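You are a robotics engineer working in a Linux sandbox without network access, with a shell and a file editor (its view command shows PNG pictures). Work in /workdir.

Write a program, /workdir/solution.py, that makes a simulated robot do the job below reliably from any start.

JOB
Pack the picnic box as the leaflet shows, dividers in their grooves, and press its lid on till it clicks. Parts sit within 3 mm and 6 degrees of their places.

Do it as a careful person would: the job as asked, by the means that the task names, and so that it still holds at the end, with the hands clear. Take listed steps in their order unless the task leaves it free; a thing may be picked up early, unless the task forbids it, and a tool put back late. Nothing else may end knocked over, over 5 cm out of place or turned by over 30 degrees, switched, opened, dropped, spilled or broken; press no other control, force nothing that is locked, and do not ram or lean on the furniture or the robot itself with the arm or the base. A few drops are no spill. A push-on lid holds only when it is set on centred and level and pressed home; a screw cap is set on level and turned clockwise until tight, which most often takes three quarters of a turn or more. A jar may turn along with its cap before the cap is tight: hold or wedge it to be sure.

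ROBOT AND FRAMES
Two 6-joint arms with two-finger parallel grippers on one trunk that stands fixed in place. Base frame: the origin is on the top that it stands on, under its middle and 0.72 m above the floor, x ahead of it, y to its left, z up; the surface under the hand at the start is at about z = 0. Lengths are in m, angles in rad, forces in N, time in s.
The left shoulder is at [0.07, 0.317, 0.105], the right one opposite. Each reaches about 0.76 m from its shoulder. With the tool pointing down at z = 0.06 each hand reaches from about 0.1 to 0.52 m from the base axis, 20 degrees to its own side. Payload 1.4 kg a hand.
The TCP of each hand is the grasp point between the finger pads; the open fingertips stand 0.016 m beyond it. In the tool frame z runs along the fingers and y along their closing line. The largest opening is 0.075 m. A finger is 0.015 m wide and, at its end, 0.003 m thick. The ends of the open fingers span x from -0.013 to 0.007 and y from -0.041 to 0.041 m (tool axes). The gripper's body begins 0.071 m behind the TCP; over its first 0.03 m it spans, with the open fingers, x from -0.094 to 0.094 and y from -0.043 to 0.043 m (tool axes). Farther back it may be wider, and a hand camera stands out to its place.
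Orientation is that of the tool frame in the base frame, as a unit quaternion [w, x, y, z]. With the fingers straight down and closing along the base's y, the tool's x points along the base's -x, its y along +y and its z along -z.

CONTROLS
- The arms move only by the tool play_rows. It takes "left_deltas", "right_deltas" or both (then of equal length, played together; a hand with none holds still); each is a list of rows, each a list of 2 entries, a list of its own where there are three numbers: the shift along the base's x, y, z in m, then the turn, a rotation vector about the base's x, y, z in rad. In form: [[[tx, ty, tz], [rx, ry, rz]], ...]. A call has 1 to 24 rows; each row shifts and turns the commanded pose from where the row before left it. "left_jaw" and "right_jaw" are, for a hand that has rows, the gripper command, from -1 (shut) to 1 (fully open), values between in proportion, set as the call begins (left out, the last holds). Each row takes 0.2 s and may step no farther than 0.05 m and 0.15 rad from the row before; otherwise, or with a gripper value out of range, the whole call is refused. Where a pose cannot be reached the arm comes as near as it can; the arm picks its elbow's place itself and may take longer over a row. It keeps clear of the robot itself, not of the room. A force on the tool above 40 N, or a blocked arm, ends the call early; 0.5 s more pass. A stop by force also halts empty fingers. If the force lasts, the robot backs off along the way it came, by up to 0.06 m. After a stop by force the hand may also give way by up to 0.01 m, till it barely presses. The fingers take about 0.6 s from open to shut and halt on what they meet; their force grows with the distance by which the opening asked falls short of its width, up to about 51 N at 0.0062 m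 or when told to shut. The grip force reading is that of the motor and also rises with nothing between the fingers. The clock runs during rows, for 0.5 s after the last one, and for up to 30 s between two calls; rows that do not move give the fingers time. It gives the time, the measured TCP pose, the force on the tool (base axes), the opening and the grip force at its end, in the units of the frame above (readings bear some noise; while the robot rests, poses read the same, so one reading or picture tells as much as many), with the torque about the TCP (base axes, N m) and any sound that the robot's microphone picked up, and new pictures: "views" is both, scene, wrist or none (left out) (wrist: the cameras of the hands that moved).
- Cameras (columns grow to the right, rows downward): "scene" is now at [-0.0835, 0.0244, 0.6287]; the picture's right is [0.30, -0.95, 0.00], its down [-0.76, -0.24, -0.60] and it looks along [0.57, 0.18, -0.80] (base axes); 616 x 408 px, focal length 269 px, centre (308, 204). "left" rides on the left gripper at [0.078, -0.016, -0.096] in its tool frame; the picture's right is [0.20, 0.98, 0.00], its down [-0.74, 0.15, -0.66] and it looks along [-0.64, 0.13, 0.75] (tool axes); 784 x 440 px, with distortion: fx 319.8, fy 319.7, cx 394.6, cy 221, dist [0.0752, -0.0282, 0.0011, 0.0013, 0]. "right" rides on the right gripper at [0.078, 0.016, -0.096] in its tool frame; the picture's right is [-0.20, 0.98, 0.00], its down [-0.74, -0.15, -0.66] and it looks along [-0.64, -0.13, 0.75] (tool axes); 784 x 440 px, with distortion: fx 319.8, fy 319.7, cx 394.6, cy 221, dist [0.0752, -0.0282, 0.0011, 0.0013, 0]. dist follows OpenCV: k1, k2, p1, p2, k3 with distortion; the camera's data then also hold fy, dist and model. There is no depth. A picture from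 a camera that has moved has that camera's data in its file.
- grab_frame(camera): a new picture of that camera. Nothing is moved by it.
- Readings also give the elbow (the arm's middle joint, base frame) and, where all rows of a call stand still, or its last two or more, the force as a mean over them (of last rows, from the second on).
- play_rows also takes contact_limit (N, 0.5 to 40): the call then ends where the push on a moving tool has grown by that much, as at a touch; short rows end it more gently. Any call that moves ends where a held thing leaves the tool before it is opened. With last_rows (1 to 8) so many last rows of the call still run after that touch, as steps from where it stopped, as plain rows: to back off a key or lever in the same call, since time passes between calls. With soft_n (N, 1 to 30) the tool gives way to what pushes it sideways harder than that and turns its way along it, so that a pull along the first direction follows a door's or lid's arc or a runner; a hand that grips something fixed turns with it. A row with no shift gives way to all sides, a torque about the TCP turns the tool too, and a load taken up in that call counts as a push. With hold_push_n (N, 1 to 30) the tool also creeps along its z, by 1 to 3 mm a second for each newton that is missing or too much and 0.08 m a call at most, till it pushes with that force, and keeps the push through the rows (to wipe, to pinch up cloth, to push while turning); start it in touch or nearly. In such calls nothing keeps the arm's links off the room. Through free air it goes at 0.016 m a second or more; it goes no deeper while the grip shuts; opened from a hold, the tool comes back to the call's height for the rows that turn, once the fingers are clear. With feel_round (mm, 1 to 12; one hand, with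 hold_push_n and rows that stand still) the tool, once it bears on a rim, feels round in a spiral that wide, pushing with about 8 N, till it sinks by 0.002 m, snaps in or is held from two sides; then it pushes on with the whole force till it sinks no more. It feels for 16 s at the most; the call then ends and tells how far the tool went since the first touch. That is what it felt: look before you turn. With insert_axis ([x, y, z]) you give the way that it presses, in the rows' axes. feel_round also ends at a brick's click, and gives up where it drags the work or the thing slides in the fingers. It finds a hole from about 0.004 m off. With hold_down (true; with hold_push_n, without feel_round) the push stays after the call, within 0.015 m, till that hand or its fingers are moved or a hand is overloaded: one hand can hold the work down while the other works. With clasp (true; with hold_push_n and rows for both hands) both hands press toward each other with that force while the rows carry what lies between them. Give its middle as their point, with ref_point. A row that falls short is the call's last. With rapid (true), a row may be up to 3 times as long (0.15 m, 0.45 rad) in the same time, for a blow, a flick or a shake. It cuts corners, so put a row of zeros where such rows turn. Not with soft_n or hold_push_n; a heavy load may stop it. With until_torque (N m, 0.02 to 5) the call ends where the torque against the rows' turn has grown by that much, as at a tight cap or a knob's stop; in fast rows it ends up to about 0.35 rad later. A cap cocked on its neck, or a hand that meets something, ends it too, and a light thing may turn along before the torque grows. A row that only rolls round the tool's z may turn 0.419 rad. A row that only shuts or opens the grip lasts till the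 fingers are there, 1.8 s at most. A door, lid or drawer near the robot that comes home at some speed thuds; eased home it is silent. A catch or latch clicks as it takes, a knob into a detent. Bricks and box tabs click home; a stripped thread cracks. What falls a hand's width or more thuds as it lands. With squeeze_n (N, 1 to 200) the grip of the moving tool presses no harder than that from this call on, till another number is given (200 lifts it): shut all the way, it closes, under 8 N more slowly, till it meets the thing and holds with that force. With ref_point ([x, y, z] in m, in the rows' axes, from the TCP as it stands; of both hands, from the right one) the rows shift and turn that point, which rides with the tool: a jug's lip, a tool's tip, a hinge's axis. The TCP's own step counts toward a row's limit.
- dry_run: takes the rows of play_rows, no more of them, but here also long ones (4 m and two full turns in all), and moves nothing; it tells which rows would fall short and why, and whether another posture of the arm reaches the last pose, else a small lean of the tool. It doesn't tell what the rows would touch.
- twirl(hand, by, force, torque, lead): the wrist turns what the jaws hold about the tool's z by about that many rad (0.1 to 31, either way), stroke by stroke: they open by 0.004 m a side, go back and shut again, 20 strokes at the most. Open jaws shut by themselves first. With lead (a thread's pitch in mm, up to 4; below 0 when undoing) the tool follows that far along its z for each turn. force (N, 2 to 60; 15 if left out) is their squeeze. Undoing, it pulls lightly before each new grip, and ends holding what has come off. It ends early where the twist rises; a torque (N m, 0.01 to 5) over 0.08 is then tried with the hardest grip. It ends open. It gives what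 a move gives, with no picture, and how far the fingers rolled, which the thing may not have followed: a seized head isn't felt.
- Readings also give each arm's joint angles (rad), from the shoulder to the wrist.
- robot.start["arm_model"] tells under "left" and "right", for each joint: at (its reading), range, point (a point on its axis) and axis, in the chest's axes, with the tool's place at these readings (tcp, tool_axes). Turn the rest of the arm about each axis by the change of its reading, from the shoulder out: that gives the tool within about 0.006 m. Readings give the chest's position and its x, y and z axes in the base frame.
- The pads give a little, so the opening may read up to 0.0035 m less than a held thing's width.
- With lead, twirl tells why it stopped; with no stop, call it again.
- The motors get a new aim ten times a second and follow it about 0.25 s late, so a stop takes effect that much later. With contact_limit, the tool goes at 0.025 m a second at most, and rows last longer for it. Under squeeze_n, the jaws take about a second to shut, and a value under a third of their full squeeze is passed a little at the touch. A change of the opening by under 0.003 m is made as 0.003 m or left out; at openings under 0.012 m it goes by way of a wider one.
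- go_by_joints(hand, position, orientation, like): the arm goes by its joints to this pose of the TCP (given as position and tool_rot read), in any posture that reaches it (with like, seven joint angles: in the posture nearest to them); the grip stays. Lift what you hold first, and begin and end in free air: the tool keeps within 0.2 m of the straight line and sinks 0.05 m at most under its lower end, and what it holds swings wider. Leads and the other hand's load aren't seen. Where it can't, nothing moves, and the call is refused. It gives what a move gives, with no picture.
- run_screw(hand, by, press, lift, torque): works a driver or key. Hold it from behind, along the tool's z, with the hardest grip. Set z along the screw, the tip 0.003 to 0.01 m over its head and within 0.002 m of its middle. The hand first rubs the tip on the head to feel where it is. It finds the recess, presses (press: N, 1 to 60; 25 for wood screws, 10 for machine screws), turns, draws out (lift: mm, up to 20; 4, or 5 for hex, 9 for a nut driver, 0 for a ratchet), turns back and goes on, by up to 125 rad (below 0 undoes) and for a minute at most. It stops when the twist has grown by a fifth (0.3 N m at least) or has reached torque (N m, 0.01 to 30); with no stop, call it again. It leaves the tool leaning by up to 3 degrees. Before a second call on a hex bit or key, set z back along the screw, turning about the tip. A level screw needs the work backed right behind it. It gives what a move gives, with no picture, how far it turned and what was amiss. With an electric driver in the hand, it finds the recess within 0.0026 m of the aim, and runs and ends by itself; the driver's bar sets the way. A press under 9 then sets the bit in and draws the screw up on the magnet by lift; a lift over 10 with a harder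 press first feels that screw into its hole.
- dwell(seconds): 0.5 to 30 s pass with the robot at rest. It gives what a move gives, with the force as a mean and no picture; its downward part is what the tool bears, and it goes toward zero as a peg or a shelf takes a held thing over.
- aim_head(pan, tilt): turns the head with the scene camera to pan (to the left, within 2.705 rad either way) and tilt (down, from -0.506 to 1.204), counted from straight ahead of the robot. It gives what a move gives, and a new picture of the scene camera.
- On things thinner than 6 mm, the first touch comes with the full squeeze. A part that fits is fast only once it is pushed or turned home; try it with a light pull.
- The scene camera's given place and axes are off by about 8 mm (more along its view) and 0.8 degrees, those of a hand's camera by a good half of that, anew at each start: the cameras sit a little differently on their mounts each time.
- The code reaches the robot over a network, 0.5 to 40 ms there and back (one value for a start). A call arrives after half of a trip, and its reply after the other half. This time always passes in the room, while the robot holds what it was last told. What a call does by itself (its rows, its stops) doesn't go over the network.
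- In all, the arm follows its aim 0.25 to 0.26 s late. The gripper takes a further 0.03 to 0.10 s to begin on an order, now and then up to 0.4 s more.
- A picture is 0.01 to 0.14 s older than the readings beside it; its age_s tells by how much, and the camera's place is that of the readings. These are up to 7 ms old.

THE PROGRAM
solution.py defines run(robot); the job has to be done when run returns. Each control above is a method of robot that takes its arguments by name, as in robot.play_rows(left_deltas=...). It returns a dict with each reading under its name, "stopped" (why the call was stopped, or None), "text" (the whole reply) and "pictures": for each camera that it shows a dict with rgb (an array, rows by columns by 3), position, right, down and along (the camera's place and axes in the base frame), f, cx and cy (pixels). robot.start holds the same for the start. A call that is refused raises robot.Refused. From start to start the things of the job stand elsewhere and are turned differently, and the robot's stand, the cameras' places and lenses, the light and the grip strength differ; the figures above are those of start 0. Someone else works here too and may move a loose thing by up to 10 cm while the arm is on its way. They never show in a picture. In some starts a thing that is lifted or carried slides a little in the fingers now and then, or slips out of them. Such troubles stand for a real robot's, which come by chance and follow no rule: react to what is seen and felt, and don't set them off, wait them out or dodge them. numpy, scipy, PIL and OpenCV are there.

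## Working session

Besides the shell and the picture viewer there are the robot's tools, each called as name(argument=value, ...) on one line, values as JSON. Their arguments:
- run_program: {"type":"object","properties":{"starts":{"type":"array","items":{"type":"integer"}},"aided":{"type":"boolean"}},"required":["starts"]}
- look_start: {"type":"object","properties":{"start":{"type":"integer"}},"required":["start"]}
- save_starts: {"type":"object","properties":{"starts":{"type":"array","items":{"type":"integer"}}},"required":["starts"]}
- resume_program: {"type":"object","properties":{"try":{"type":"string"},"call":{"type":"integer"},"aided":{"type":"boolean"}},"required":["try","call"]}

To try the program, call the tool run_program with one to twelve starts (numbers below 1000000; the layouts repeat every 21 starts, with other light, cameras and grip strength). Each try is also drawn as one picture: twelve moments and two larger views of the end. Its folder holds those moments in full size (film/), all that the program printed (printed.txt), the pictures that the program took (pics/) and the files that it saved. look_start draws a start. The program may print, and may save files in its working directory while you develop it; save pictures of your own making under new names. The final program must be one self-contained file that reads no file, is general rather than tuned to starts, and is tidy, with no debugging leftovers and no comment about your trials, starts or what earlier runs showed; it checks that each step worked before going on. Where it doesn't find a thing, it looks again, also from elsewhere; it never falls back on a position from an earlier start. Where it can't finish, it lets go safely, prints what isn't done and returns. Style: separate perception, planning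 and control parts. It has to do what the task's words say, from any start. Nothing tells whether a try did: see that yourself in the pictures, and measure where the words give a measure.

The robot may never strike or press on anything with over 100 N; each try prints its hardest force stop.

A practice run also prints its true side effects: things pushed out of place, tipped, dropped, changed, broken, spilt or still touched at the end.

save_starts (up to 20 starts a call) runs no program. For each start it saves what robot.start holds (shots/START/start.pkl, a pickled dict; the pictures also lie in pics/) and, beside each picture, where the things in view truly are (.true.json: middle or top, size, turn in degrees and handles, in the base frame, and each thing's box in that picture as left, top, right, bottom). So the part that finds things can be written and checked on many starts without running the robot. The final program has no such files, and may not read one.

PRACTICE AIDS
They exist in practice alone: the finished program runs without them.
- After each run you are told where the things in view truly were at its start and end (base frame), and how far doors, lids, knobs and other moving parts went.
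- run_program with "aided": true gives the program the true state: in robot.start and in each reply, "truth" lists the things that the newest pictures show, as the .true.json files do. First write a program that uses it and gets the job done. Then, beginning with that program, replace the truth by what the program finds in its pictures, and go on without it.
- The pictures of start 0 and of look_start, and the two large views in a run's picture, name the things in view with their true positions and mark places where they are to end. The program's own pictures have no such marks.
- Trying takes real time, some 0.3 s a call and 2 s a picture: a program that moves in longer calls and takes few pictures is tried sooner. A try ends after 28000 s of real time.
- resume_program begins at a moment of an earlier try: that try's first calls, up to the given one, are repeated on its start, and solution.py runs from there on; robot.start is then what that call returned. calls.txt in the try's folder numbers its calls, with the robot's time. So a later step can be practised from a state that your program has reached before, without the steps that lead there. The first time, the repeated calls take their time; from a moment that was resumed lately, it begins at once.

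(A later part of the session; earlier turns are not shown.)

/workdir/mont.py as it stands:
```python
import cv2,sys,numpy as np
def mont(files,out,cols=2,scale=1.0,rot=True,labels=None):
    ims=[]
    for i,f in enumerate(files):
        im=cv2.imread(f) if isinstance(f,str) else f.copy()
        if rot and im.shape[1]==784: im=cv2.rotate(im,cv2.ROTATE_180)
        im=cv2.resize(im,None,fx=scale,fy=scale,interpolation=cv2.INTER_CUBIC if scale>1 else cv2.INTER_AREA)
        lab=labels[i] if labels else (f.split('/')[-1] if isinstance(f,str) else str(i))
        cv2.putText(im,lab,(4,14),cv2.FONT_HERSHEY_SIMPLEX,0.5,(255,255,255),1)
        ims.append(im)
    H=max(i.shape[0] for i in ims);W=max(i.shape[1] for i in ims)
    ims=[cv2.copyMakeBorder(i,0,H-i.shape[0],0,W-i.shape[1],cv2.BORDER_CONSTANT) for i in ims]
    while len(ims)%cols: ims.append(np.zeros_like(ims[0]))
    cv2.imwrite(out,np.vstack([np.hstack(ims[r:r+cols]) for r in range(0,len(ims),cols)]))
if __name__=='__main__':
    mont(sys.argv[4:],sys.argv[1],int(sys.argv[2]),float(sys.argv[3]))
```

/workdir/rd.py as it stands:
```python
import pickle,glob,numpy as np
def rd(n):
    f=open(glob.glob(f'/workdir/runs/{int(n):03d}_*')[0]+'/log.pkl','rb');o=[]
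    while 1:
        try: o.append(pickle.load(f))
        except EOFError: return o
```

```bash
cd /workdir; cat src/f_control.py; cat rec.py replay.py snap.py sub.py build.py
```

```text
# ======================================================================================
# Control: moving an arm
# ======================================================================================

class Setback(Exception):
    """A step did not work out and has to be begun again."""


class Arm:
    """Moves one hand, and passes on to the scene what the robot reports."""

    STRIDE, SWING, ROWS = 0.04, 0.14, 24
    STICTION = np.array([6, 7, 12, 10, 7, 6]) * 1e-3    # how far a joint's aim may stray before it follows
    SETTLING = (2.2, -1.6, 1.05, -0.5, 0)

    def __init__(self, robot, planner, hand):
        self.robot, self.planner, self.scene, self.hand = robot, planner, planner.scene, hand
        self.command, self.settled, self.reply = hand.reading, 1, {}

    def _length(self, step):
        return max(norm(step[:3]) / self.STRIDE, norm(step[3:]) / self.SWING)

    def play(self, *readings, still=0, opening=None, **options):
        """Lead the arm through readings, a row or more for each."""
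        name, rows = self.hand.name, []
        for start, end in zip((self.command, *readings), readings):
            step = step_between(start, end)
            count = int(self._length(step)) + 1
            rows += [(step / count).reshape(2, 3).tolist()] * count
        rows += [[[0, 0, 0], [0, 0, 0]]] * still
        if opening is not None:
            options[name + "_jaw"] = float(np.clip(2 * opening / OPEN - 1, -1, 1))
        for first in range(0, len(rows), self.ROWS):
            try:
                self.reply = self.robot.play_rows(**{name + "_deltas": rows[first:first + self.ROWS]}, **options)
            except self.robot.Refused as refusal:
                self.resume()
                raise Setback(str(refusal))
            self.scene.read(self.reply)
            short = any(key.startswith(name + " hand") for key in self.reply)
            if short and readings:
                self.planner.barred.append((self.hand, self.hand.truth(readings[-1])))
            if short or self.reply["stopped"]:
                log("STOP", self.reply["stopped"], [(k, v) for k, v in self.reply.items() if " hand" in k])  #DEV
                self.resume()
                raise Setback(self.reply["stopped"] or "the arm does not reach there")
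        self.command = readings[-1] if readings else self.command

    def resume(self):
        """Go on from where the tool has got to."""
        self.command, self.settled = self.hand.reading, 0

    def _rocked(self, reading, amount):
        """A reading with every joint rocked a little, in the way that shifts the fingertips least."""
        linkage = self.hand.linkage
        joints = linkage.joints(reading)
        ways = np.array(list(itertools.product((1,), *[(1, -1)] * 4, (1,)))) * self.STICTION
        way = ways[norm((linkage.tool(joints + ways) - linkage.tool(joints))[:, :3, 3]).argmin()]
        rocked = (joints + amount * way).clip(np.minimum(linkage.LOW, joints), np.maximum(linkage.HIGH, joints))
        return linkage.tool(rocked) @ inverse(linkage.tool(joints)) @ reading

    def slide(self, pose, settle=True, **options):
        """Go straight to a true pose. Rocking the joints on the way keeps their friction from holding them back."""
        goal = self.hand.reading_for(pose)
        step = step_between(self.command, goal)
        count = int(max(norm(step[:3]) / (9 * MM), norm(step[3:]) / 0.07)) + 1
        amounts = [1.6 * (-1) ** (count - k) for k in range(1, count)] + list(self.SETTLING if settle else [0])
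        way = [self._rocked(stepped(self.command, step * min(k / count, 1)), a) for k, a in enumerate(amounts, 1)]
        self.play(*way, **options)
        lag = step_between(self.command, self.hand.reading)
        log("   slide", lag * 1e3, self.hand.force)  #DEV
        if settle and (norm(lag[:3]) < 2.5 * MM or self.settled == 0):
            self.settled += 1
            self.command = stepped(self.command, lag / min(self.settled, 6))

    def miss(self, pose, lever=25 * MM):
        """How far the worst of the points within a lever's length of the pads is from where it should be."""
        step = step_between(self.hand.pose @ shift(*BITE), pose @ shift(*BITE))
        return max(norm(step[:3]), lever * norm(step[3:]))

    def steer(self, goal, tolerance, lever=25 * MM, rounds=3, watch=(), **options):
        """Slide to a goal, which each look refines, until the tool is seen within the tolerance of it."""
        for _ in range(rounds):
            self.slide(goal(), **options)
            self.look(*watch)
            log("   miss", step_between(self.hand.pose, goal()) * 1e3)  #DEV
            if self.miss(goal(), lever) < tolerance:
                return
        if self.miss(goal(), lever) > tolerance + 3 * MM:
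            raise Setback("the hand does not get where it should")

    def lowest(self, pose):
        """The height of the lowest point of the gripper, or of what it holds, at a tool pose."""
        return carry(pose, load_points(self.hand))[:, 2].min()

    def above(self, pose):
        return raised(self.hand, pose, max(self.planner.cruise() - self.lowest(pose), 0))

    def rise(self):
        if self.lowest(self.hand.pose) < self.planner.cruise() - 8 * MM:
            self.slide(self.above(self.hand.pose), settle=False)

    def travel(self, pose, opening=None):
        """Go over everything on the table to a true pose."""
        self.rise()
        way, kept = self.planner.route(self.hand, self.hand.reading, self.hand.reading_for(pose)), [self.command]
        for reading, after in zip(way[1:], way[2:]):
            if self._length(step_between(kept[-1], after)) >= 1:
                kept.append(reading)
        self.play(*kept[1:], way[-1], still=1, opening=opening)
        log("   travel", step_between(self.hand.pose, pose) * 1e3)  #DEV

    def look(self, *watch):
        """Take a picture, which has to show the watched things."""
        self.scene.observe(self.hand.name, self.robot.grab_frame(camera=self.hand.name)["pictures"][self.hand.name])
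        for thing in watch:
            if not self.scene.shows(thing):
                if thing is not self.hand.held:
                    self.scene.lose(thing)
                raise Setback("the %s is not where it was" % thing.kind.name)

    def grips(self, width, squeeze):
        """Shut the fingers; tells whether they have met something of about this width."""
        self.play(still=1, opening=0, squeeze_n=squeeze)
        log(" shut", self.hand.width * 1e3, width * 1e3, self.reply[self.hand.name + "_gripper_force"])  #DEV
        return 0.55 * width < self.hand.width < 1.2 * width + 3 * MM


# ======================================================================================
# Control: the job
# ======================================================================================

class Packer:
    """Packs the parts one by one, and checks each step by sight or touch."""

    ATTEMPTS = 12

    def __init__(self, robot):
        self.robot, self.scene = robot, Scene(robot.start)
        self.planner = Planner(self.scene)
        self.arms = {hand: Arm(robot, self.planner, hand) for hand in self.planner.hands}
        self.attempts, self.placings = Counter(), Counter()
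        self.packed, self.reviewed, self.closed = set(), False, False
        self.move, self.unseen = None, 0

    def run(self):
        self.scene.observe("scene", self.robot.start["pictures"]["scene"])
        self.finish()

    def finish(self):
        while (thing := self.upcoming()) and self.attempts[thing] < self.ATTEMPTS:
            checkpoint(self, thing)  #DEV
            self.attempts[thing] += 1
            try:
                self.advance(thing)
            except Setback as setback:
                print("Setback with the %s: %s" % (thing.kind.name, setback))
                log("SETBACK", setback)  #DEV
        self.withdraw()
        undone = [t.kind.name for t in self.scene.parts if t not in self.packed] + ["lid"] * (not self.closed)
        print("Not done: " + ", ".join(undone) if undone else "The box is packed and its lid has clicked home.")

    def leeway(self, thing):
        """The share of the tolerance that a part may use up: little at first, more once it has been set right."""
        return 0.95 if thing in self.packed else min(0.5 + 0.17 * self.placings[thing], 1.2)

    def upcoming(self):
        """The thing to deal with next; the box itself stands for a look at it from both sides."""
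        scene = self.scene
        held = [hand.held for hand in self.arms if hand.held]
        if held or self.closed:
            return held[0] if held else None
        if not self.attempts[scene.lid]:
            part = self.planner.next_part(self.leeway)
            self.packed = set(scene.parts[:scene.parts.index(part)] if part else scene.parts)
            if not scene.box.sure or not (part or self.reviewed):
                return scene.box
            if part:
                return part
        return scene.lid

    def advance(self, thing):
        """Bring a thing one stage nearer to where it belongs."""
        self.steady()
        if thing is self.scene.box:
            return self.review()
        self.reviewed = False
        self.locate(self.scene.box)
        if not isinstance(thing.parent, Hand):
            self.locate(thing)
            if thing.kind is LID and self.planner.misfit(thing) < 1.5:
                return self.press_home()
            if thing.kind is not LID and self.planner.misfit(thing) < self.leeway(thing):
                return
            self.pick(thing)
        self.scene.focus, arm = thing, self.arms[thing.parent]
        if self.move.spot is not None or self.unseen > 1 or not self.planner.set_down(arm.hand, self.planner.place(thing), self.move.width):
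            self.set_aside(arm)
        elif thing.kind in DIVIDERS:
            self.insert(arm)
        elif thing.kind is LID:
            self.cover(arm)
        else:
            self.put(arm, lambda: self.planner.place(thing), self.scene.box)

    def steady(self):
        """Make sure that what should be in a hand still is, and that both hands are clear of the table's things."""
        for hand, arm in self.arms.items():
            if hand.held and not arm.grips(self.move.width, hand.held.kind.squeeze):
                print("The %s has slipped out of the fingers." % hand.held.kind.name)
                self.scene.lose(hand.held)
                arm.play(still=2, opening=OPEN / 2)
            arm.rise()

    def withdraw(self):
        """Set down whatever is still held, and draw both hands back."""
        for hand, arm in self.arms.items():
            for step in (self.steady, lambda: hand.held and self.set_aside(arm), lambda: hand.held and self.lower(arm),
                         lambda: arm.travel(self.planner.parking(hand))):
                with contextlib.suppress(Setback):
                    step()

    # ---- looking ----------------------------------------------------------------------

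    def overview(self):
        self.scene.observe("scene", self.robot.grab_frame(camera="scene")["pictures"]["scene"])

    def make_way(self, arm, point):
        """Draw the other arm back if it stands near a point."""
        for other in self.arms.values():
            if other is not arm and self.planner.crowds(other.hand, arm.hand, point):
                other.travel(self.planner.parking(other.hand))

    def inspect(self, point, across=np.zeros(3), distance=0.07):
        """Look at a point with the hand that reaches it best, across a direction if one is given."""
        hand, pose = self.planner.viewpoint(point, across, distance)
        arm = self.arms[hand]
        self.make_way(arm, point)
        arm.travel(pose, opening=None if hand.held or hand.width > 20 * MM else OPEN)
        arm.look()

    def review(self):
        """Look at the box and what is in it from the long side and from the short side."""
        box = self.scene.box
        self.locate(box)
        for axis in (0, 1):
            self.inspect(box.middle, box.pose[:3, axis], 0.09)
        self.reviewed = True

    def lookouts(self, thing):
        """Look ever more widely for a thing, pausing after each look."""
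        yield
        yield self.overview()
        if thing.known:
            yield self.inspect(thing.middle, distance=0.1)
        for hand, arm in self.arms.items():
            arm.travel(self.planner.parking(hand))
        pan, tilt = self.robot.start["head pan, tilt"]
        for sideways, down in ((0, 0), (0.5, -0.15), (-0.6, 0), (0, 0.25), (0, 0)):
            reply = self.robot.aim_head(pan=pan + sideways, tilt=min(tilt + down, 1.2))
            self.scene.read(reply)
            yield self.scene.observe("scene", reply["pictures"]["scene"])
        for point in self.planner.beats():
            yield self.inspect(point, distance=0.1)

    def locate(self, thing):
        """Find a thing and confirm it from close by."""
        self.scene.focus = thing
        for _ in self.lookouts(thing):
            if not thing.lost and not thing.sure:
                count = self.scene.count
                for axis in (0, 1):
                    if not thing.sure:
                        self.inspect(thing.middle, np.zeros(3) if thing.kind.small and not axis else thing.pose[:3, axis])
                if thing.seen > count:
                    thing.sure = True
                else:
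                    self.scene.refute(thing)
            if not thing.lost:
                return
        self.scene.phantoms.clear()
        self.attempts[thing] += self.ATTEMPTS // 3
        raise Setback("the %s is not to be found" % thing.kind.name)

    # ---- taking -----------------------------------------------------------------------

    def approach(self, thing):
        """Hover over a thing, ready for the best grip on it as it is seen from there."""
        move = self.planner.choose(thing)
        for _ in range(4):
            if move is None:
                break
            log("pick", thing.kind.name, move.hand.name, np.array(move.cost) * (1, 1e3), thing.middle * 1e3, "tilt %.0f" % (np.arccos(-(thing.pose @ move.tool)[2, 2]) / DEG), move.spot is None)  #DEV
            arm = self.arms[move.hand]
            self.make_way(arm, thing.middle)
            arm.travel(arm.above(thing.pose @ move.tool), move.opening)
            arm.look(thing)
            move = self.planner.choose(thing, prefer=(move.hand, thing.pose @ move.tool))
            if move and move.hand is arm.hand and arm.miss(arm.above(thing.pose @ move.tool), 0.06) < 25 * MM:
                return arm, move
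        self.planner.barred.clear()
        self.scene.lose(thing)
        raise Setback("no grip reaches it")

    def pick(self, thing):
        arm, move = self.approach(thing)
        height = carry(thing.pose, thing.kind.points)[:, 2].max() + 7 * MM - arm.lowest(thing.pose @ move.tool)
        arm.steer(lambda: raised(arm.hand, thing.pose @ move.tool, np.clip(height, 10 * MM, 40 * MM)), 3 * MM,
                  watch=[thing], opening=move.opening)
        arm.steer(lambda: thing.pose @ move.tool, 1.8 * MM)
        if not arm.grips(move.width, thing.kind.squeeze):
            arm.play(still=3, opening=move.opening)
            self.scene.lose(thing)
            raise Setback("the fingers did not close on it")
        self.scene.take(arm.hand, thing, inverse(move.tool), move.width)
        self.move, self.unseen = move, 0
        arm.rise()

    # ---- setting down -----------------------------------------------------------------

    def bring(self, arm, target, parent):
        """Carry the held thing to above a target; gives a function for the tool's pose there, and the room it has."""
        thing, choice = arm.hand.held, self.planner.set_down(arm.hand, target(), self.move.width)
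        if choice is None:
            raise Setback("it cannot be set down as it is held")

        def goal(offset=np.eye(4)):
            return target() @ choice[0] @ offset @ inverse(thing.local)

        log("bring room", choice[1] * 1e3)  #DEV
        self.make_way(arm, target()[:3, 3])
        arm.travel(arm.above(goal()))
        arm.look(*[parent] * bool(parent))
        if not self.scene.shows(thing) and self.unseen < 2:
            self.unseen += 1
            raise Setback("it is not seen in the fingers")
        return goal, choice[1]

    def release(self, arm, parent, opening):
        thing = arm.hand.held
        arm.play(still=2, opening=opening)
        self.scene.leave(arm.hand, parent)
        self.placings[thing] += parent is not None
        arm.rise()
        arm.look(thing)
        log("DONE", thing.kind.name, "%.2f" % self.planner.misfit(thing), twist_of(inverse(self.planner.place(thing)) @ thing.pose) * 1e3)  #DEV

    def put(self, arm, target, parent):
        goal, room = self.bring(arm, target, parent)
        if parent is None and not self.planner.vacant(arm.hand.held, target()):
            raise Setback("something lies on the spot")
        if parent:
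            arm.steer(lambda: shift(z=36 * MM) @ goal(), 1.2 * MM, watch=[parent])
        arm.steer(lambda: shift(z=0.5 * MM) @ goal(), (1.2 if parent else 2.5) * MM, rounds=2)
        self.release(arm, parent, min(self.move.width + 2 * np.clip(room + 0.5 * MM, 1.5 * MM, 6 * MM), OPEN))

    def set_aside(self, arm):
        """Set the held thing down on a free spot, to be taken again in a better grip."""
        spot, hand = self.move.spot, arm.hand
        if spot is None or not self.planner.vacant(hand.held, spot) or not self.planner.set_down(hand, spot, self.move.width):
            spot = self.move.spot = self.planner.refuge(hand, self.move.width)
        if spot is None:
            raise Setback("there is no free spot for it")
        self.put(arm, lambda: spot, None)

    def lower(self, arm):
        """Lower the held thing where it is until it touches, and let go."""
        with contextlib.suppress(Setback):
            arm.slide(shift(z=-arm.lowest(arm.hand.pose)) @ arm.hand.pose, settle=False, contact_limit=4)
        self.release(arm, None, OPEN)

    def insert(self, arm):
        """Start the end that lies away from the camera, push it home along the box, then lower the other."""
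        thing, box = arm.hand.held, self.scene.box
        goal, _ = self.bring(arm, lambda: self.planner.place(thing), box)
        half, near = thing.kind.half[0], np.sign(thing.local[0, 0])
        dip, clear = (8 * MM, 34 * MM) if thing.kind is LONG_DIVIDER else (0, 37 * MM)

        def stage(height, back, dip):
            pivot = shift(near * half)
            return lambda: goal(shift(near * back, 0, height) @ pivot @ turn(1, -near * dip / half / 2) @ inverse(pivot))

        arm.steer(stage(clear, 2 * MM, dip), 0.9 * MM, 1.5 * half, rounds=4, watch=[box, thing])
        arm.slide(stage(25 * MM, 2 * MM, dip)(), settle=False)
        self.scene.jostle()
        arm.steer(stage(25 * MM, -0.8 * MM, dip), 1.2 * MM, half, rounds=2)
        for height, back in ((16 * MM, -0.5 * MM), (-0.5 * MM, 0)):
            arm.slide(stage(height, back, 0)())
            self.scene.jostle()
            arm.look()
            log("   in", "%.1f" % (height * 1e3), twist_of(inverse(self.planner.place(thing)) @ thing.pose) * 1e3)  #DEV
            if arm.hand.force[2] > 7:
                raise Setback("it has not found its grooves")
        self.release(arm, box, 15 * MM)
        self.inspect(thing.middle, thing.pose[:3, 0])
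        if not self.scene.shows(thing):
            self.scene.lose(thing)
        log("DONE", thing.kind.name, "%.2f" % self.planner.misfit(thing), twist_of(inverse(self.planner.place(thing)) @ thing.pose) * 1e3)  #DEV

    def cover(self, arm):
        """Set the lid on, centred and level, and push it down."""
        lid, box = arm.hand.held, self.scene.box
        goal, _ = self.bring(arm, lambda: self.planner.place(lid), box)
        arm.steer(lambda: goal(shift(z=24 * MM)), 2 * MM, 0.1, watch=[box])
        arm.steer(lambda: goal(shift(z=9 * MM)), 1 * MM, 0.1)
        arm.slide(goal(shift(z=2 * MM)))
        arm.look()
        self.push(arm)
        self.release(arm, box, self.move.width + 16 * MM)

    def press_home(self):
        """Press with shut fingers on the handle of the lid, which lies on the box."""
        raise Setback("todo")

    def push(self, arm):
        arm.play(still=15, hold_push_n=28)
        log(arm.reply["text"])  #DEV
        self.closed = "click" in arm.reply["text"]
        arm.resume()


def run(robot):
    Packer(robot).run()
"""dev recorder: logs calls, snapshots the scene before each observe, checkpoints the packer."""
import pickle,io,os,time,sys,numpy as np
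import main as M,cv2
cv2.setNumThreads(1)
np.set_printoptions(linewidth=200,suppress=True,precision=1)
SHARED={n:v for n,v in vars(M).items() if isinstance(v,(M.Kind,M.Solid))}
for n,v in list(SHARED.items()):
    if isinstance(v,M.Kind):
        SHARED[n+'.solids']=v.solids
IDS={id(v):n for n,v in SHARED.items()}
class P(pickle.Pickler):
    def persistent_id(s,o):
        if id(o) in IDS: return IDS[id(o)]
        if isinstance(o,Rec): return 'robot'
        if isinstance(o,(M.Picture,M.Match)): return 'none'
class U(pickle.Unpickler):
    robot=None
    def persistent_load(s,k): return s.robot if k=='robot' else None if k=='none' else SHARED[k]
def save(o,f):
    with open(f,'wb') as h: P(h,4).dump(o)
def load(f,robot=None):
    u=U(open(f,'rb'));u.robot=robot;o=u.load()
    sc=o[0] if isinstance(o,tuple) else o.scene
    for h in sc.hands.values(): h.solids=M.finger_solids(h.width)
    for t in sc.things:
        t.solids=t.kind.solids
        if isinstance(t.parent,M.Hand) and t.kind.small: t.squash(min(1,(t.parent.width+.0005)/(2*t.kind.solids[0].high[1])))
    return o
EVENTS=('take','leave','jostle','lose','refute')
class Rec:
    def __init__(s,robot,n=0):
        s.r=robot;s.start=robot.start;s.Refused=robot.Refused;s.n=n;s.clock=0;s.depth=0;os.makedirs('snap',exist_ok=True);s.f=open('log.pkl','wb');s.truth=robot.start.get('truth');s.keep('start',{},robot.start)
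    def keep(s,name,kw,r):
        q={k:v for k,v in r.items() if k!='pictures'};pickle.dump((s.n,name,kw,q),s.f);s.f.flush();s.clock=r.get('clock',s.clock);s.truth=r.get('truth',s.truth)
    def __getattr__(s,name):
        def call(**kw):
            r=getattr(s.r,name)(**kw);s.n+=1;s.keep(name,kw,r);return r
        return call
def install(rec):
    out=open('dev.txt','w');t0=time.time()
    def log(*a): print(f'{rec.n:4d} {rec.clock:6.1f} {time.time()-t0:5.0f}',*a,file=out,flush=True)
    M.log=log
    obs=M.Scene.observe
    def observe(sc,name,data):
        save((sc,name,data,rec.truth),f'snap/{rec.n:04d}{name[0]}.pkl');t=time.process_time();obs(sc,name,data)
        log('  look',name,f'{time.process_time()-t:.1f}s',' | '.join(f'{k[:16]} {m.support:.2f}/{m.count}' if m else k for k,m in sc.fits if m or k=='WIDE'))
    M.Scene.observe=observe
    for nm in EVENTS:
        def wrap(nm,f):
            def g(sc,*a):
                rec.depth+=1
                if rec.depth==1: pickle.dump((rec.n,'event',nm,[('T',sc.things.index(x)) if isinstance(x,M.Thing) else ('H',x.name) if isinstance(x,M.Hand) else ('V',x) for x in a]),rec.f)
                try: return f(sc,*a)
                finally: rec.depth-=1
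            return g
        if hasattr(M.Scene,nm): setattr(M.Scene,nm,wrap(nm,getattr(M.Scene,nm)))
    def checkpoint(pk,thing):
        log('=== ',thing.kind.name);save(pk,f'snap/cp{rec.n:04d}.pkl')
    M.checkpoint=checkpoint
    return log
def run(robot,resume=None):
    rec=Rec(robot,int(resume[-8:-4]) if resume else 0);log=install(rec)
    try:
        if resume:
            pk=load(resume,rec);pk.finish()
        else: M.run(rec)
    finally: log('end')
"""replay.py run [first last] : rerun the perception over a run's log"""
import sys,glob,time,pickle,rec
import main as M
from main import *
from rd import rd
def replay(run,last=9999):
    d=glob.glob(f'/workdir/runs/{int(run):03d}_*')[0];L=rd(run);sc=None
    def look(n):
        for f in glob.glob(f'{d}/snap/{n:04d}?.pkl'):
            yield rec.load(f)
    for n,name,kw,r in L:
        if n>last: return
        if name=='event':
            getattr(sc,kw)(*[sc.things[v] if k=='T' else sc.hands[v] if k=='H' else v for k,v in r]);continue
        if name=='start':
            s=int(d.split('start')[-1]);old,nm,data,tr=next(look(0));st=dict(r);st['pictures']={}
            for h in HANDS:
                P=old.hands[h].reading@old.hands[h].camera.base;st['pictures'][h]=dict(right=P[:3,0],down=P[:3,1],along=P[:3,2],position=P[:3,3])
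            sc=Scene(st)
        elif name!='grab_frame': sc.read(r)
        for old,nm,data,truth in look(n):
            sc.focus=None if old.focus is None else sc.things[old.things.index(old.focus)]
            sc.parts[:]=[sc.things[old.things.index(t)] for t in old.parts]
            t=time.time();sc.observe(nm,data);sc.dt=time.time()-t;yield n,nm,sc,truth
def short(k): return k if k=='WIDE' else ''.join(w[0] for w in k.split()[:2]).upper()+'*'*('found' in k) if ' ' in k.split(' found')[0] else k.split()[0][:3]+'*'*('found' in k)
if __name__=='__main__':
    a=[int(x) for x in sys.argv[2:]]+[0,9999][len(sys.argv)-2:]
    for n,nm,sc,truth in replay(sys.argv[1],a[1]):
        if n>=a[0]: print(n,nm[0],f'{sc.dt:.1f}',' '.join(f'{short(k)} {m.support*100:.0f}' if m else k for k,m in sc.fits if m or k=='WIDE'),flush=True)
"""snap.py run idx.. : re-run observe on snapshots, draw overlays to v/a.png"""
import sys,glob,rec,time
from main import *
from viz import draw
from mont import mont
d=glob.glob(f'/workdir/runs/{int(sys.argv[1]):03d}_*')[0];ims=[];lab=[];raw='-r' in sys.argv
for a in [x for x in sys.argv[2:] if x[0]!='-']:
    for f in glob.glob(f'{d}/snap/{int(a):04d}*.pkl'):
        sc,name,data,truth=rec.load(f);sc.observe(name,data);print(a,' | '.join(f'{k} {m.support:.2f}/{m.count}/{m.dbg[4]:.1f}' for k,m in sc.fits if m))
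        if raw: sc.fits=[]
        ims.append(draw(sc));lab.append(a)
mont(ims,'/workdir/v/a.png',2 if len(ims)>1 else 1,1 if len(ims)>1 else 2,labels=lab,rot=False)
def sub(f,a,b):
    import glob
    f=glob.glob('/workdir/src/'+f+'*')[0];s=open(f).read();assert s.count(a)==1,(f,s.count(a),a);open(f,'w').write(s.replace(a,b))
def cut(f,a,b,new):
    import glob
    f=glob.glob('/workdir/src/'+f+'*')[0];s=open(f).read();assert s.count(a)==1,(f,s.count(a),a);i=s.index(a);j=s.index(b,i+1) if b else len(s);open(f,'w').write(s[:i]+new+s[j:])
import glob,sys
src=''.join(open(f).read() for f in sorted(glob.glob('/workdir/src/*.py')))
open('/workdir/main.py','w').write(src)
if len(sys.argv)>1:
    open(sys.argv[1],'w').write(''.join(l for l in src.splitlines(True) if '#DEV' not in l).rstrip()+'\n')
```

```bash
cd /workdir; python3 build.py; time python3 replay.py 12 0 260 > v/rep0.txt; cat v/rep0.txt | cut -c1-170
```

```text
0 s 5.2 mat 84 lea 88 box* 100 lid* 93 LD* 98 SD* 88 rol* 86 rol* 88 rol* 78 rol* 84 BC* 100 RC* 100 PC* 94 GC* 95 ome* 100 ome* 92 bot* 67
2 l 0.6 fin 95 mat 98 box 94 LD* 100 SD* 100 ome* 100
4 l 0.3 fin 95 mat 98 box 96 LD 100 SD 100 ome 100
6 l 0.4 fin 96 mat 100 box 81 PC* 98
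10 l 0.6 mat 97 LD 99 SD 97 ome 98 RC* 90 ome* 100 bot* 97
12 l 0.2 mat 99 LD 100 SD 97 ome 100 ome 99 bot 100
14 l 0.2 mat 100 LD 100 SD 100 ome 100 ome 97 bot 100
19 l 0.3 mat 97 box 95 LD 96 PC 90
21 l 0.2 mat 100 box 94 LD 97 PC 84
23 l 0.2 mat 99 box 91 LD 96 PC 77
25 l 0.2 mat 100 box 96 LD 97 PC 81
28 l 0.2 mat 100 box 97 LD 95 PC 85
30 l 0.2 mat 100 box 98 LD 96 PC 91
32 l 0.2 mat 100 box 92 LD 97 PC 78
34 l 0.2 mat 100 box 95 LD 96 PC 67
37 l 0.3 mat 99 box 92 LD 97 PC 86
39 l 0.4 fin 95 mat 97 box 76 LD 87 rol* 60
41 l 0.3 mat 88 SD 92 RC 92 ome 100 ome 96 bot 89
43 l 0.3 mat 93 SD 91 RC 87 ome 100 ome 100 bot 89
45 l 0.2 mat 99 SD 96 ome 99 ome 100 bot 78
47 l 0.2 mat 99 SD 93 ome 99 ome 100 bot 89
51 l 0.3 mat 96 box 91 LD 83 SD 94 ome 90
53 l 0.3 mat 97 box 76 LD 82 SD 91 ome 92
56 l 0.3 mat 100 box 86 LD 82 SD 86 ome 100
58 l 0.2 mat 100 box 86 LD 80 SD 87 ome 94
60 l 0.2 box 94 LD 82 SD 96
63 l 0.3 mat 96 box 88 LD 82 SD 93 ome 95
65 l 0.4 fin 96 mat 100 box 95 LD 98 SD 82 PC 90 GC* 67
67 l 0.8 fin 94 mat 94 lid* 92 rol* 96 rol* 97
69 l 0.2 fin 94 mat 91 rol 93 rol 95 lid 89
71 l 0.2 fin 95 mat 98 rol 100 rol 95 lid 93
73 l 0.2 fin 91 mat 100 rol 99 rol 95 lid 95
77 l 0.4 fin 96 mat 98 box 100 LD 96 SD 78 rol 64 lid 90
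79 l 0.3 fin 95 mat 99 box 98 LD 90 SD 47 rol 54 lid 88
81 l 0.3 fin 93 mat 100 box 99 LD 96 WIDE SD 92 rol 59 lid 91
83 l 0.2 fin 94 mat 99 box 98 LD 93 SD 81 rol 54 lid 84
85 l 0.3 fin 92 mat 100 box 97 LD 91 SD 76 rol 29 lid 88
87 l 0.3 fin 92 mat 98 box 94 LD 88 SD 76 rol 45 lid 93
90 l 0.4 fin 93 mat 99 box 99 LD 95 SD 81 rol 89 lid 91
92 l 0.5 fin 88 mat 99 WIDE rol 87 lid 92
94 l 0.4 fin 95 mat 97 WIDE rol 82 lid 96
96 l 0.4 fin 92 mat 66 rol 69 lid 93
98 l 0.2 fin 91 mat 96 rol 68 lid 91
102 l 0.3 fin 93 mat 100 box 100 LD 99 SD 94 rol 78 rol 41
105 l 0.3 fin 94 mat 100 box 100 LD 96 SD 97 rol 81 rol 41
108 l 0.2 fin 94 mat 70 rol 57 GC* 86
110 l 0.2 fin 93 mat 100 rol 71
113 l 0.1 fin 96 mat 80 rol 85
115 l 0.1 fin 96 mat 91 rol 75 GC 81 BC* 93
117 l 0.1 fin 97 mat 99 rol 81
119 l 0.1 fin 97 mat 86 rol 87
121 l 0.1 fin 97 mat 100 rol 88
125 l 0.3 fin 92 mat 100 box 99 LD 97 SD 95 rol 84 rol 55 ome 100
127 l 0.3 fin 93 mat 100 box 99 LD 100 SD 93 rol 88 rol 48 ome 100
129 l 0.3 fin 92 mat 100 box 100 LD 91 SD 89 rol 89 rol 48 ome 100
131 l 0.3 fin 92 mat 100 box 100 LD 90 SD 93 rol 95 rol 46 ome 96
133 l 0.3 fin 89 mat 100 box 99 LD 89 SD 67 rol 89 rol 74
135 l 0.3 fin 92 mat 100 box 99 LD 95 SD 73 rol 93 rol 76
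138 l 0.3 fin 90 mat 100 box 99 LD 99 SD 95 rol 92 rol 94 ome 96
140 l 0.4 fin 90 mat 91 lid 92 rol* 100 rol* 99
142 l 0.2 fin 95 mat 97 rol 90 lid 90
144 l 0.2 fin 96 mat 87 WIDE rol 84 lid 90
146 l 0.2 fin 93 mat 55 WIDE rol 85 WIDE lid 95
148 l 0.4 fin 94 mat 53 WIDE rol 88 WIDE lid 94
150 l 0.3 fin 93 mat 99 WIDE rol 87 WIDE lid 88
153 l 0.3 fin 91 mat 97 rol 100 rol 97 WIDE lid 92
155 l 0.2 fin 94 mat 100 rol 100 rol 100 lid 90
157 l 0.3 fin 94 mat 97 rol 92 rol 95 lid 92
161 l 0.2 fin 89 mat 10 rol 74
163 l 0.1 rol 77
166 l 0.2 mat 50 rol 72
168 l 0.2 mat 89 rol 72 BC 88
170 l 0.1 mat 96 rol 84
172 l 0.1 mat 83 rol 81
176 l 0.4 mat 100 box 99 LD 99 SD 91 rol 88 rol 90 rol 54 ome 100
179 l 0.4 mat 95 box 99 LD 99 SD 91 rol 90 rol 89 rol 58 ome 98
181 l 0.6 mat 100 box 84 LD 91 WIDE SD 98 WIDE rol 92 WIDE rol 95 rol 57 ome 100
183 l 0.4 mat 100 box 98 LD 95 SD 100 rol 87 rol 95 rol 56 ome 100
185 l 0.4 mat 100 box 81 LD 96 SD 81 rol 95 rol 98 rol 68 ome 95
188 l 0.3 mat 100 box 97 LD 97 SD 98 rol 90 rol 100 rol 96 ome 100
190 l 0.3 mat 99 box 80 LD 83 SD 77 rol 92 rol 96 ome 98 lid 93
192 l 0.4 mat 100 box 82 LD 81 WIDE SD 94 rol 100 rol 95 ome 98 lid 92
194 l 0.3 mat 100 box 87 LD 83 SD 92 lid 91
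198 l 0.4 mat 96 WIDE box 88 LD 84 SD 96 rol 95 rol 96 rol 87 ome 96 lid 92
200 l 0.3 mat 100 box 82 LD 83 SD 97 rol 95 ome 97 lid 91
202 l 0.3 mat 99 box 81 LD 87 SD 97 rol 97 ome 95 lid 93
205 l 0.3 mat 98 box 89 LD 81 SD 94 rol 97 ome 96 lid 87
207 l 0.3 mat 99 box 86 LD 83 SD 95 rol 97 ome 100 lid 90
209 l 0.2 mat 95 box 89 LD 81 SD 96 rol 100 lid 95
212 l 0.2 mat 100 box 93 LD 85 SD 96 rol 97 rol 95 ome 98 lid 92
214 l 0.2 mat 100 box 89 LD 99 SD 88 rol 79 rol 88 PC 88
216 l 0.2 mat 100 box 99 LD 99 rol 93 rol 94 rol 94 lid 95
217 s 0.4 rol* 100
219 l 0.1 mat 94 lid 93
221 l 0.1 mat 81 BC 80 lid 94
224 s 0.1 
225 s 0.0 
226 s 0.2 rol* 67
238 l 0.1 mat 1 rol 83
240 l 0.1 mat 1 rol 93
242 l 0.1 mat 1 rol 92
244 l 0.1 mat 1 rol 98
246 l 0.2 mat 58 WIDE rol 82
248 l 0.2 mat 59 rol 81
250 l 0.2 mat 59 rol 79
253 l 0.1 mat 2 WIDE rol 85
255 l 0.1 mat 72 rol 98
257 l 0.1 mat 72 rol 88 lid 27
259 l 0.1 mat 72 rol 87 lid 27
real	0m36.451s
user	0m43.123s
sys	0m0.480s
```

```bash
cd /workdir; cat viz.py zm.py; python3 snap.py 12 85 102 131 183
```

```text
import cv2,numpy as np
def draw(sc,scale=1):
    pic=sc.picture;im=cv2.cvtColor(pic.rgb.clip(0,255).astype('u1'),cv2.COLOR_RGB2BGR)
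    if scale!=1: im=cv2.resize(im,None,fx=scale,fy=scale,interpolation=cv2.INTER_CUBIC)
    for n,m in sc.fits:
        if m is None: continue
        o,e,s,miss,sw=m.dbg
        for u,k,d in zip(o.pixels,s,miss):
            cv2.circle(im,tuple(np.round((u+.5)*scale-.5).astype(int)),1 if im.shape[1]==784 or scale>2 else 0,(0,255,0) if k>.1 and abs(d)<.5 else (255,255,0) if k>.1 and abs(d)<1 else (0,0,255),-1)
    if sc.close: im=cv2.rotate(im,cv2.ROTATE_180)
    for i,(n,m) in enumerate(sc.fits):
        if m is not None: cv2.putText(im,f'{n} {m.support:.2f} {m.count} {m.dbg[4]:.2f}',(4,30+13*i),0,.4,(255,0,255),1)
    return im
"""zm.py run scale w h  idx:x:y ... : zoomed crops (rotated coords), raw and with outline"""
import sys,glob,rec
from main import *
from mont import mont
d=glob.glob(f'/workdir/runs/{int(sys.argv[1]):03d}_*')[0];s=float(sys.argv[2]);w,h=int(sys.argv[3]),int(sys.argv[4]);ims=[];lab=[]
for a in sys.argv[5:]:
    i,x,y=map(int,a.split(':'))
    sc,name,data,truth=rec.load(glob.glob(f'{d}/snap/{i:04d}*.pkl')[0]);sc.observe(name,data);print(i,' | '.join(f'{k} {m.support:.2f}/{m.count}/{m.dbg[4]:.1f}' for k,m in sc.fits if m))
    im=cv2.cvtColor(sc.picture.rgb.clip(0,255).astype('u1'),cv2.COLOR_RGB2BGR)
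    if sc.close: im=cv2.rotate(im,cv2.ROTATE_180)
    x0,y0=x-w//2,y-h//2
    im=cv2.resize(cv2.copyMakeBorder(im,200,200,200,200,0)[y0+200:y0+200+h,x0+200:x0+200+w],None,fx=s,fy=s,interpolation=cv2.INTER_CUBIC)
    for n,m in sc.fits:
        if m is None: continue
        o,e,st,miss,sw=m.dbg
        for u,k,dd in zip(o.pixels,st,miss):
            if sc.close: u=sc.picture.size-1-u
            cv2.circle(im,tuple(np.round((u-(x0,y0)+.5)*s-.5).astype(int)),1,(0,255,0) if k>.1 and abs(dd)<.5 else (255,255,0) if k>.1 and abs(dd)<1 else (255,0,255),-1)
    ims.append(im);lab.append(str(i))
mont(ims,'/workdir/v/a.png',max(1,int(1600/(w*s))) if len(ims)>1 else 1,1,labels=lab,rot=False)
85 fingers 0.91/102/-0.2 | mat 1.00/125/0.1 | box 0.96/137/-0.1 | long divider 0.92/216/-0.2 | short divider 0.78/68/0.0 | roll 0.29/41/0.0 | lid 0.88/69/0.1
102 fingers 0.93/136/-0.2 | mat 1.00/103/-0.0 | box 1.00/147/0.3 | long divider 0.98/169/-0.0 | short divider 0.99/87/-0.1 | roll 0.78/65/0.1 | roll 0.47/81/0.1
131 fingers 0.92/133/-0.2 | mat 1.00/94/-0.1 | box 0.99/159/-0.2 | long divider 0.90/199/-0.1 | short divider 0.89/47/0.1 | roll 0.95/74/-0.0 | roll 0.51/84/0.1 | omelette 0.96/25/-0.1
183 mat 1.00/106/-0.0 | box 0.98/152/-0.0 | long divider 0.96/191/-0.2 | short divider 1.00/60/-0.0 | roll 0.87/89/0.1 | roll 0.95/77/0.1 | roll 0.56/82/0.1 | omelette 1.00/67/-0.2
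```

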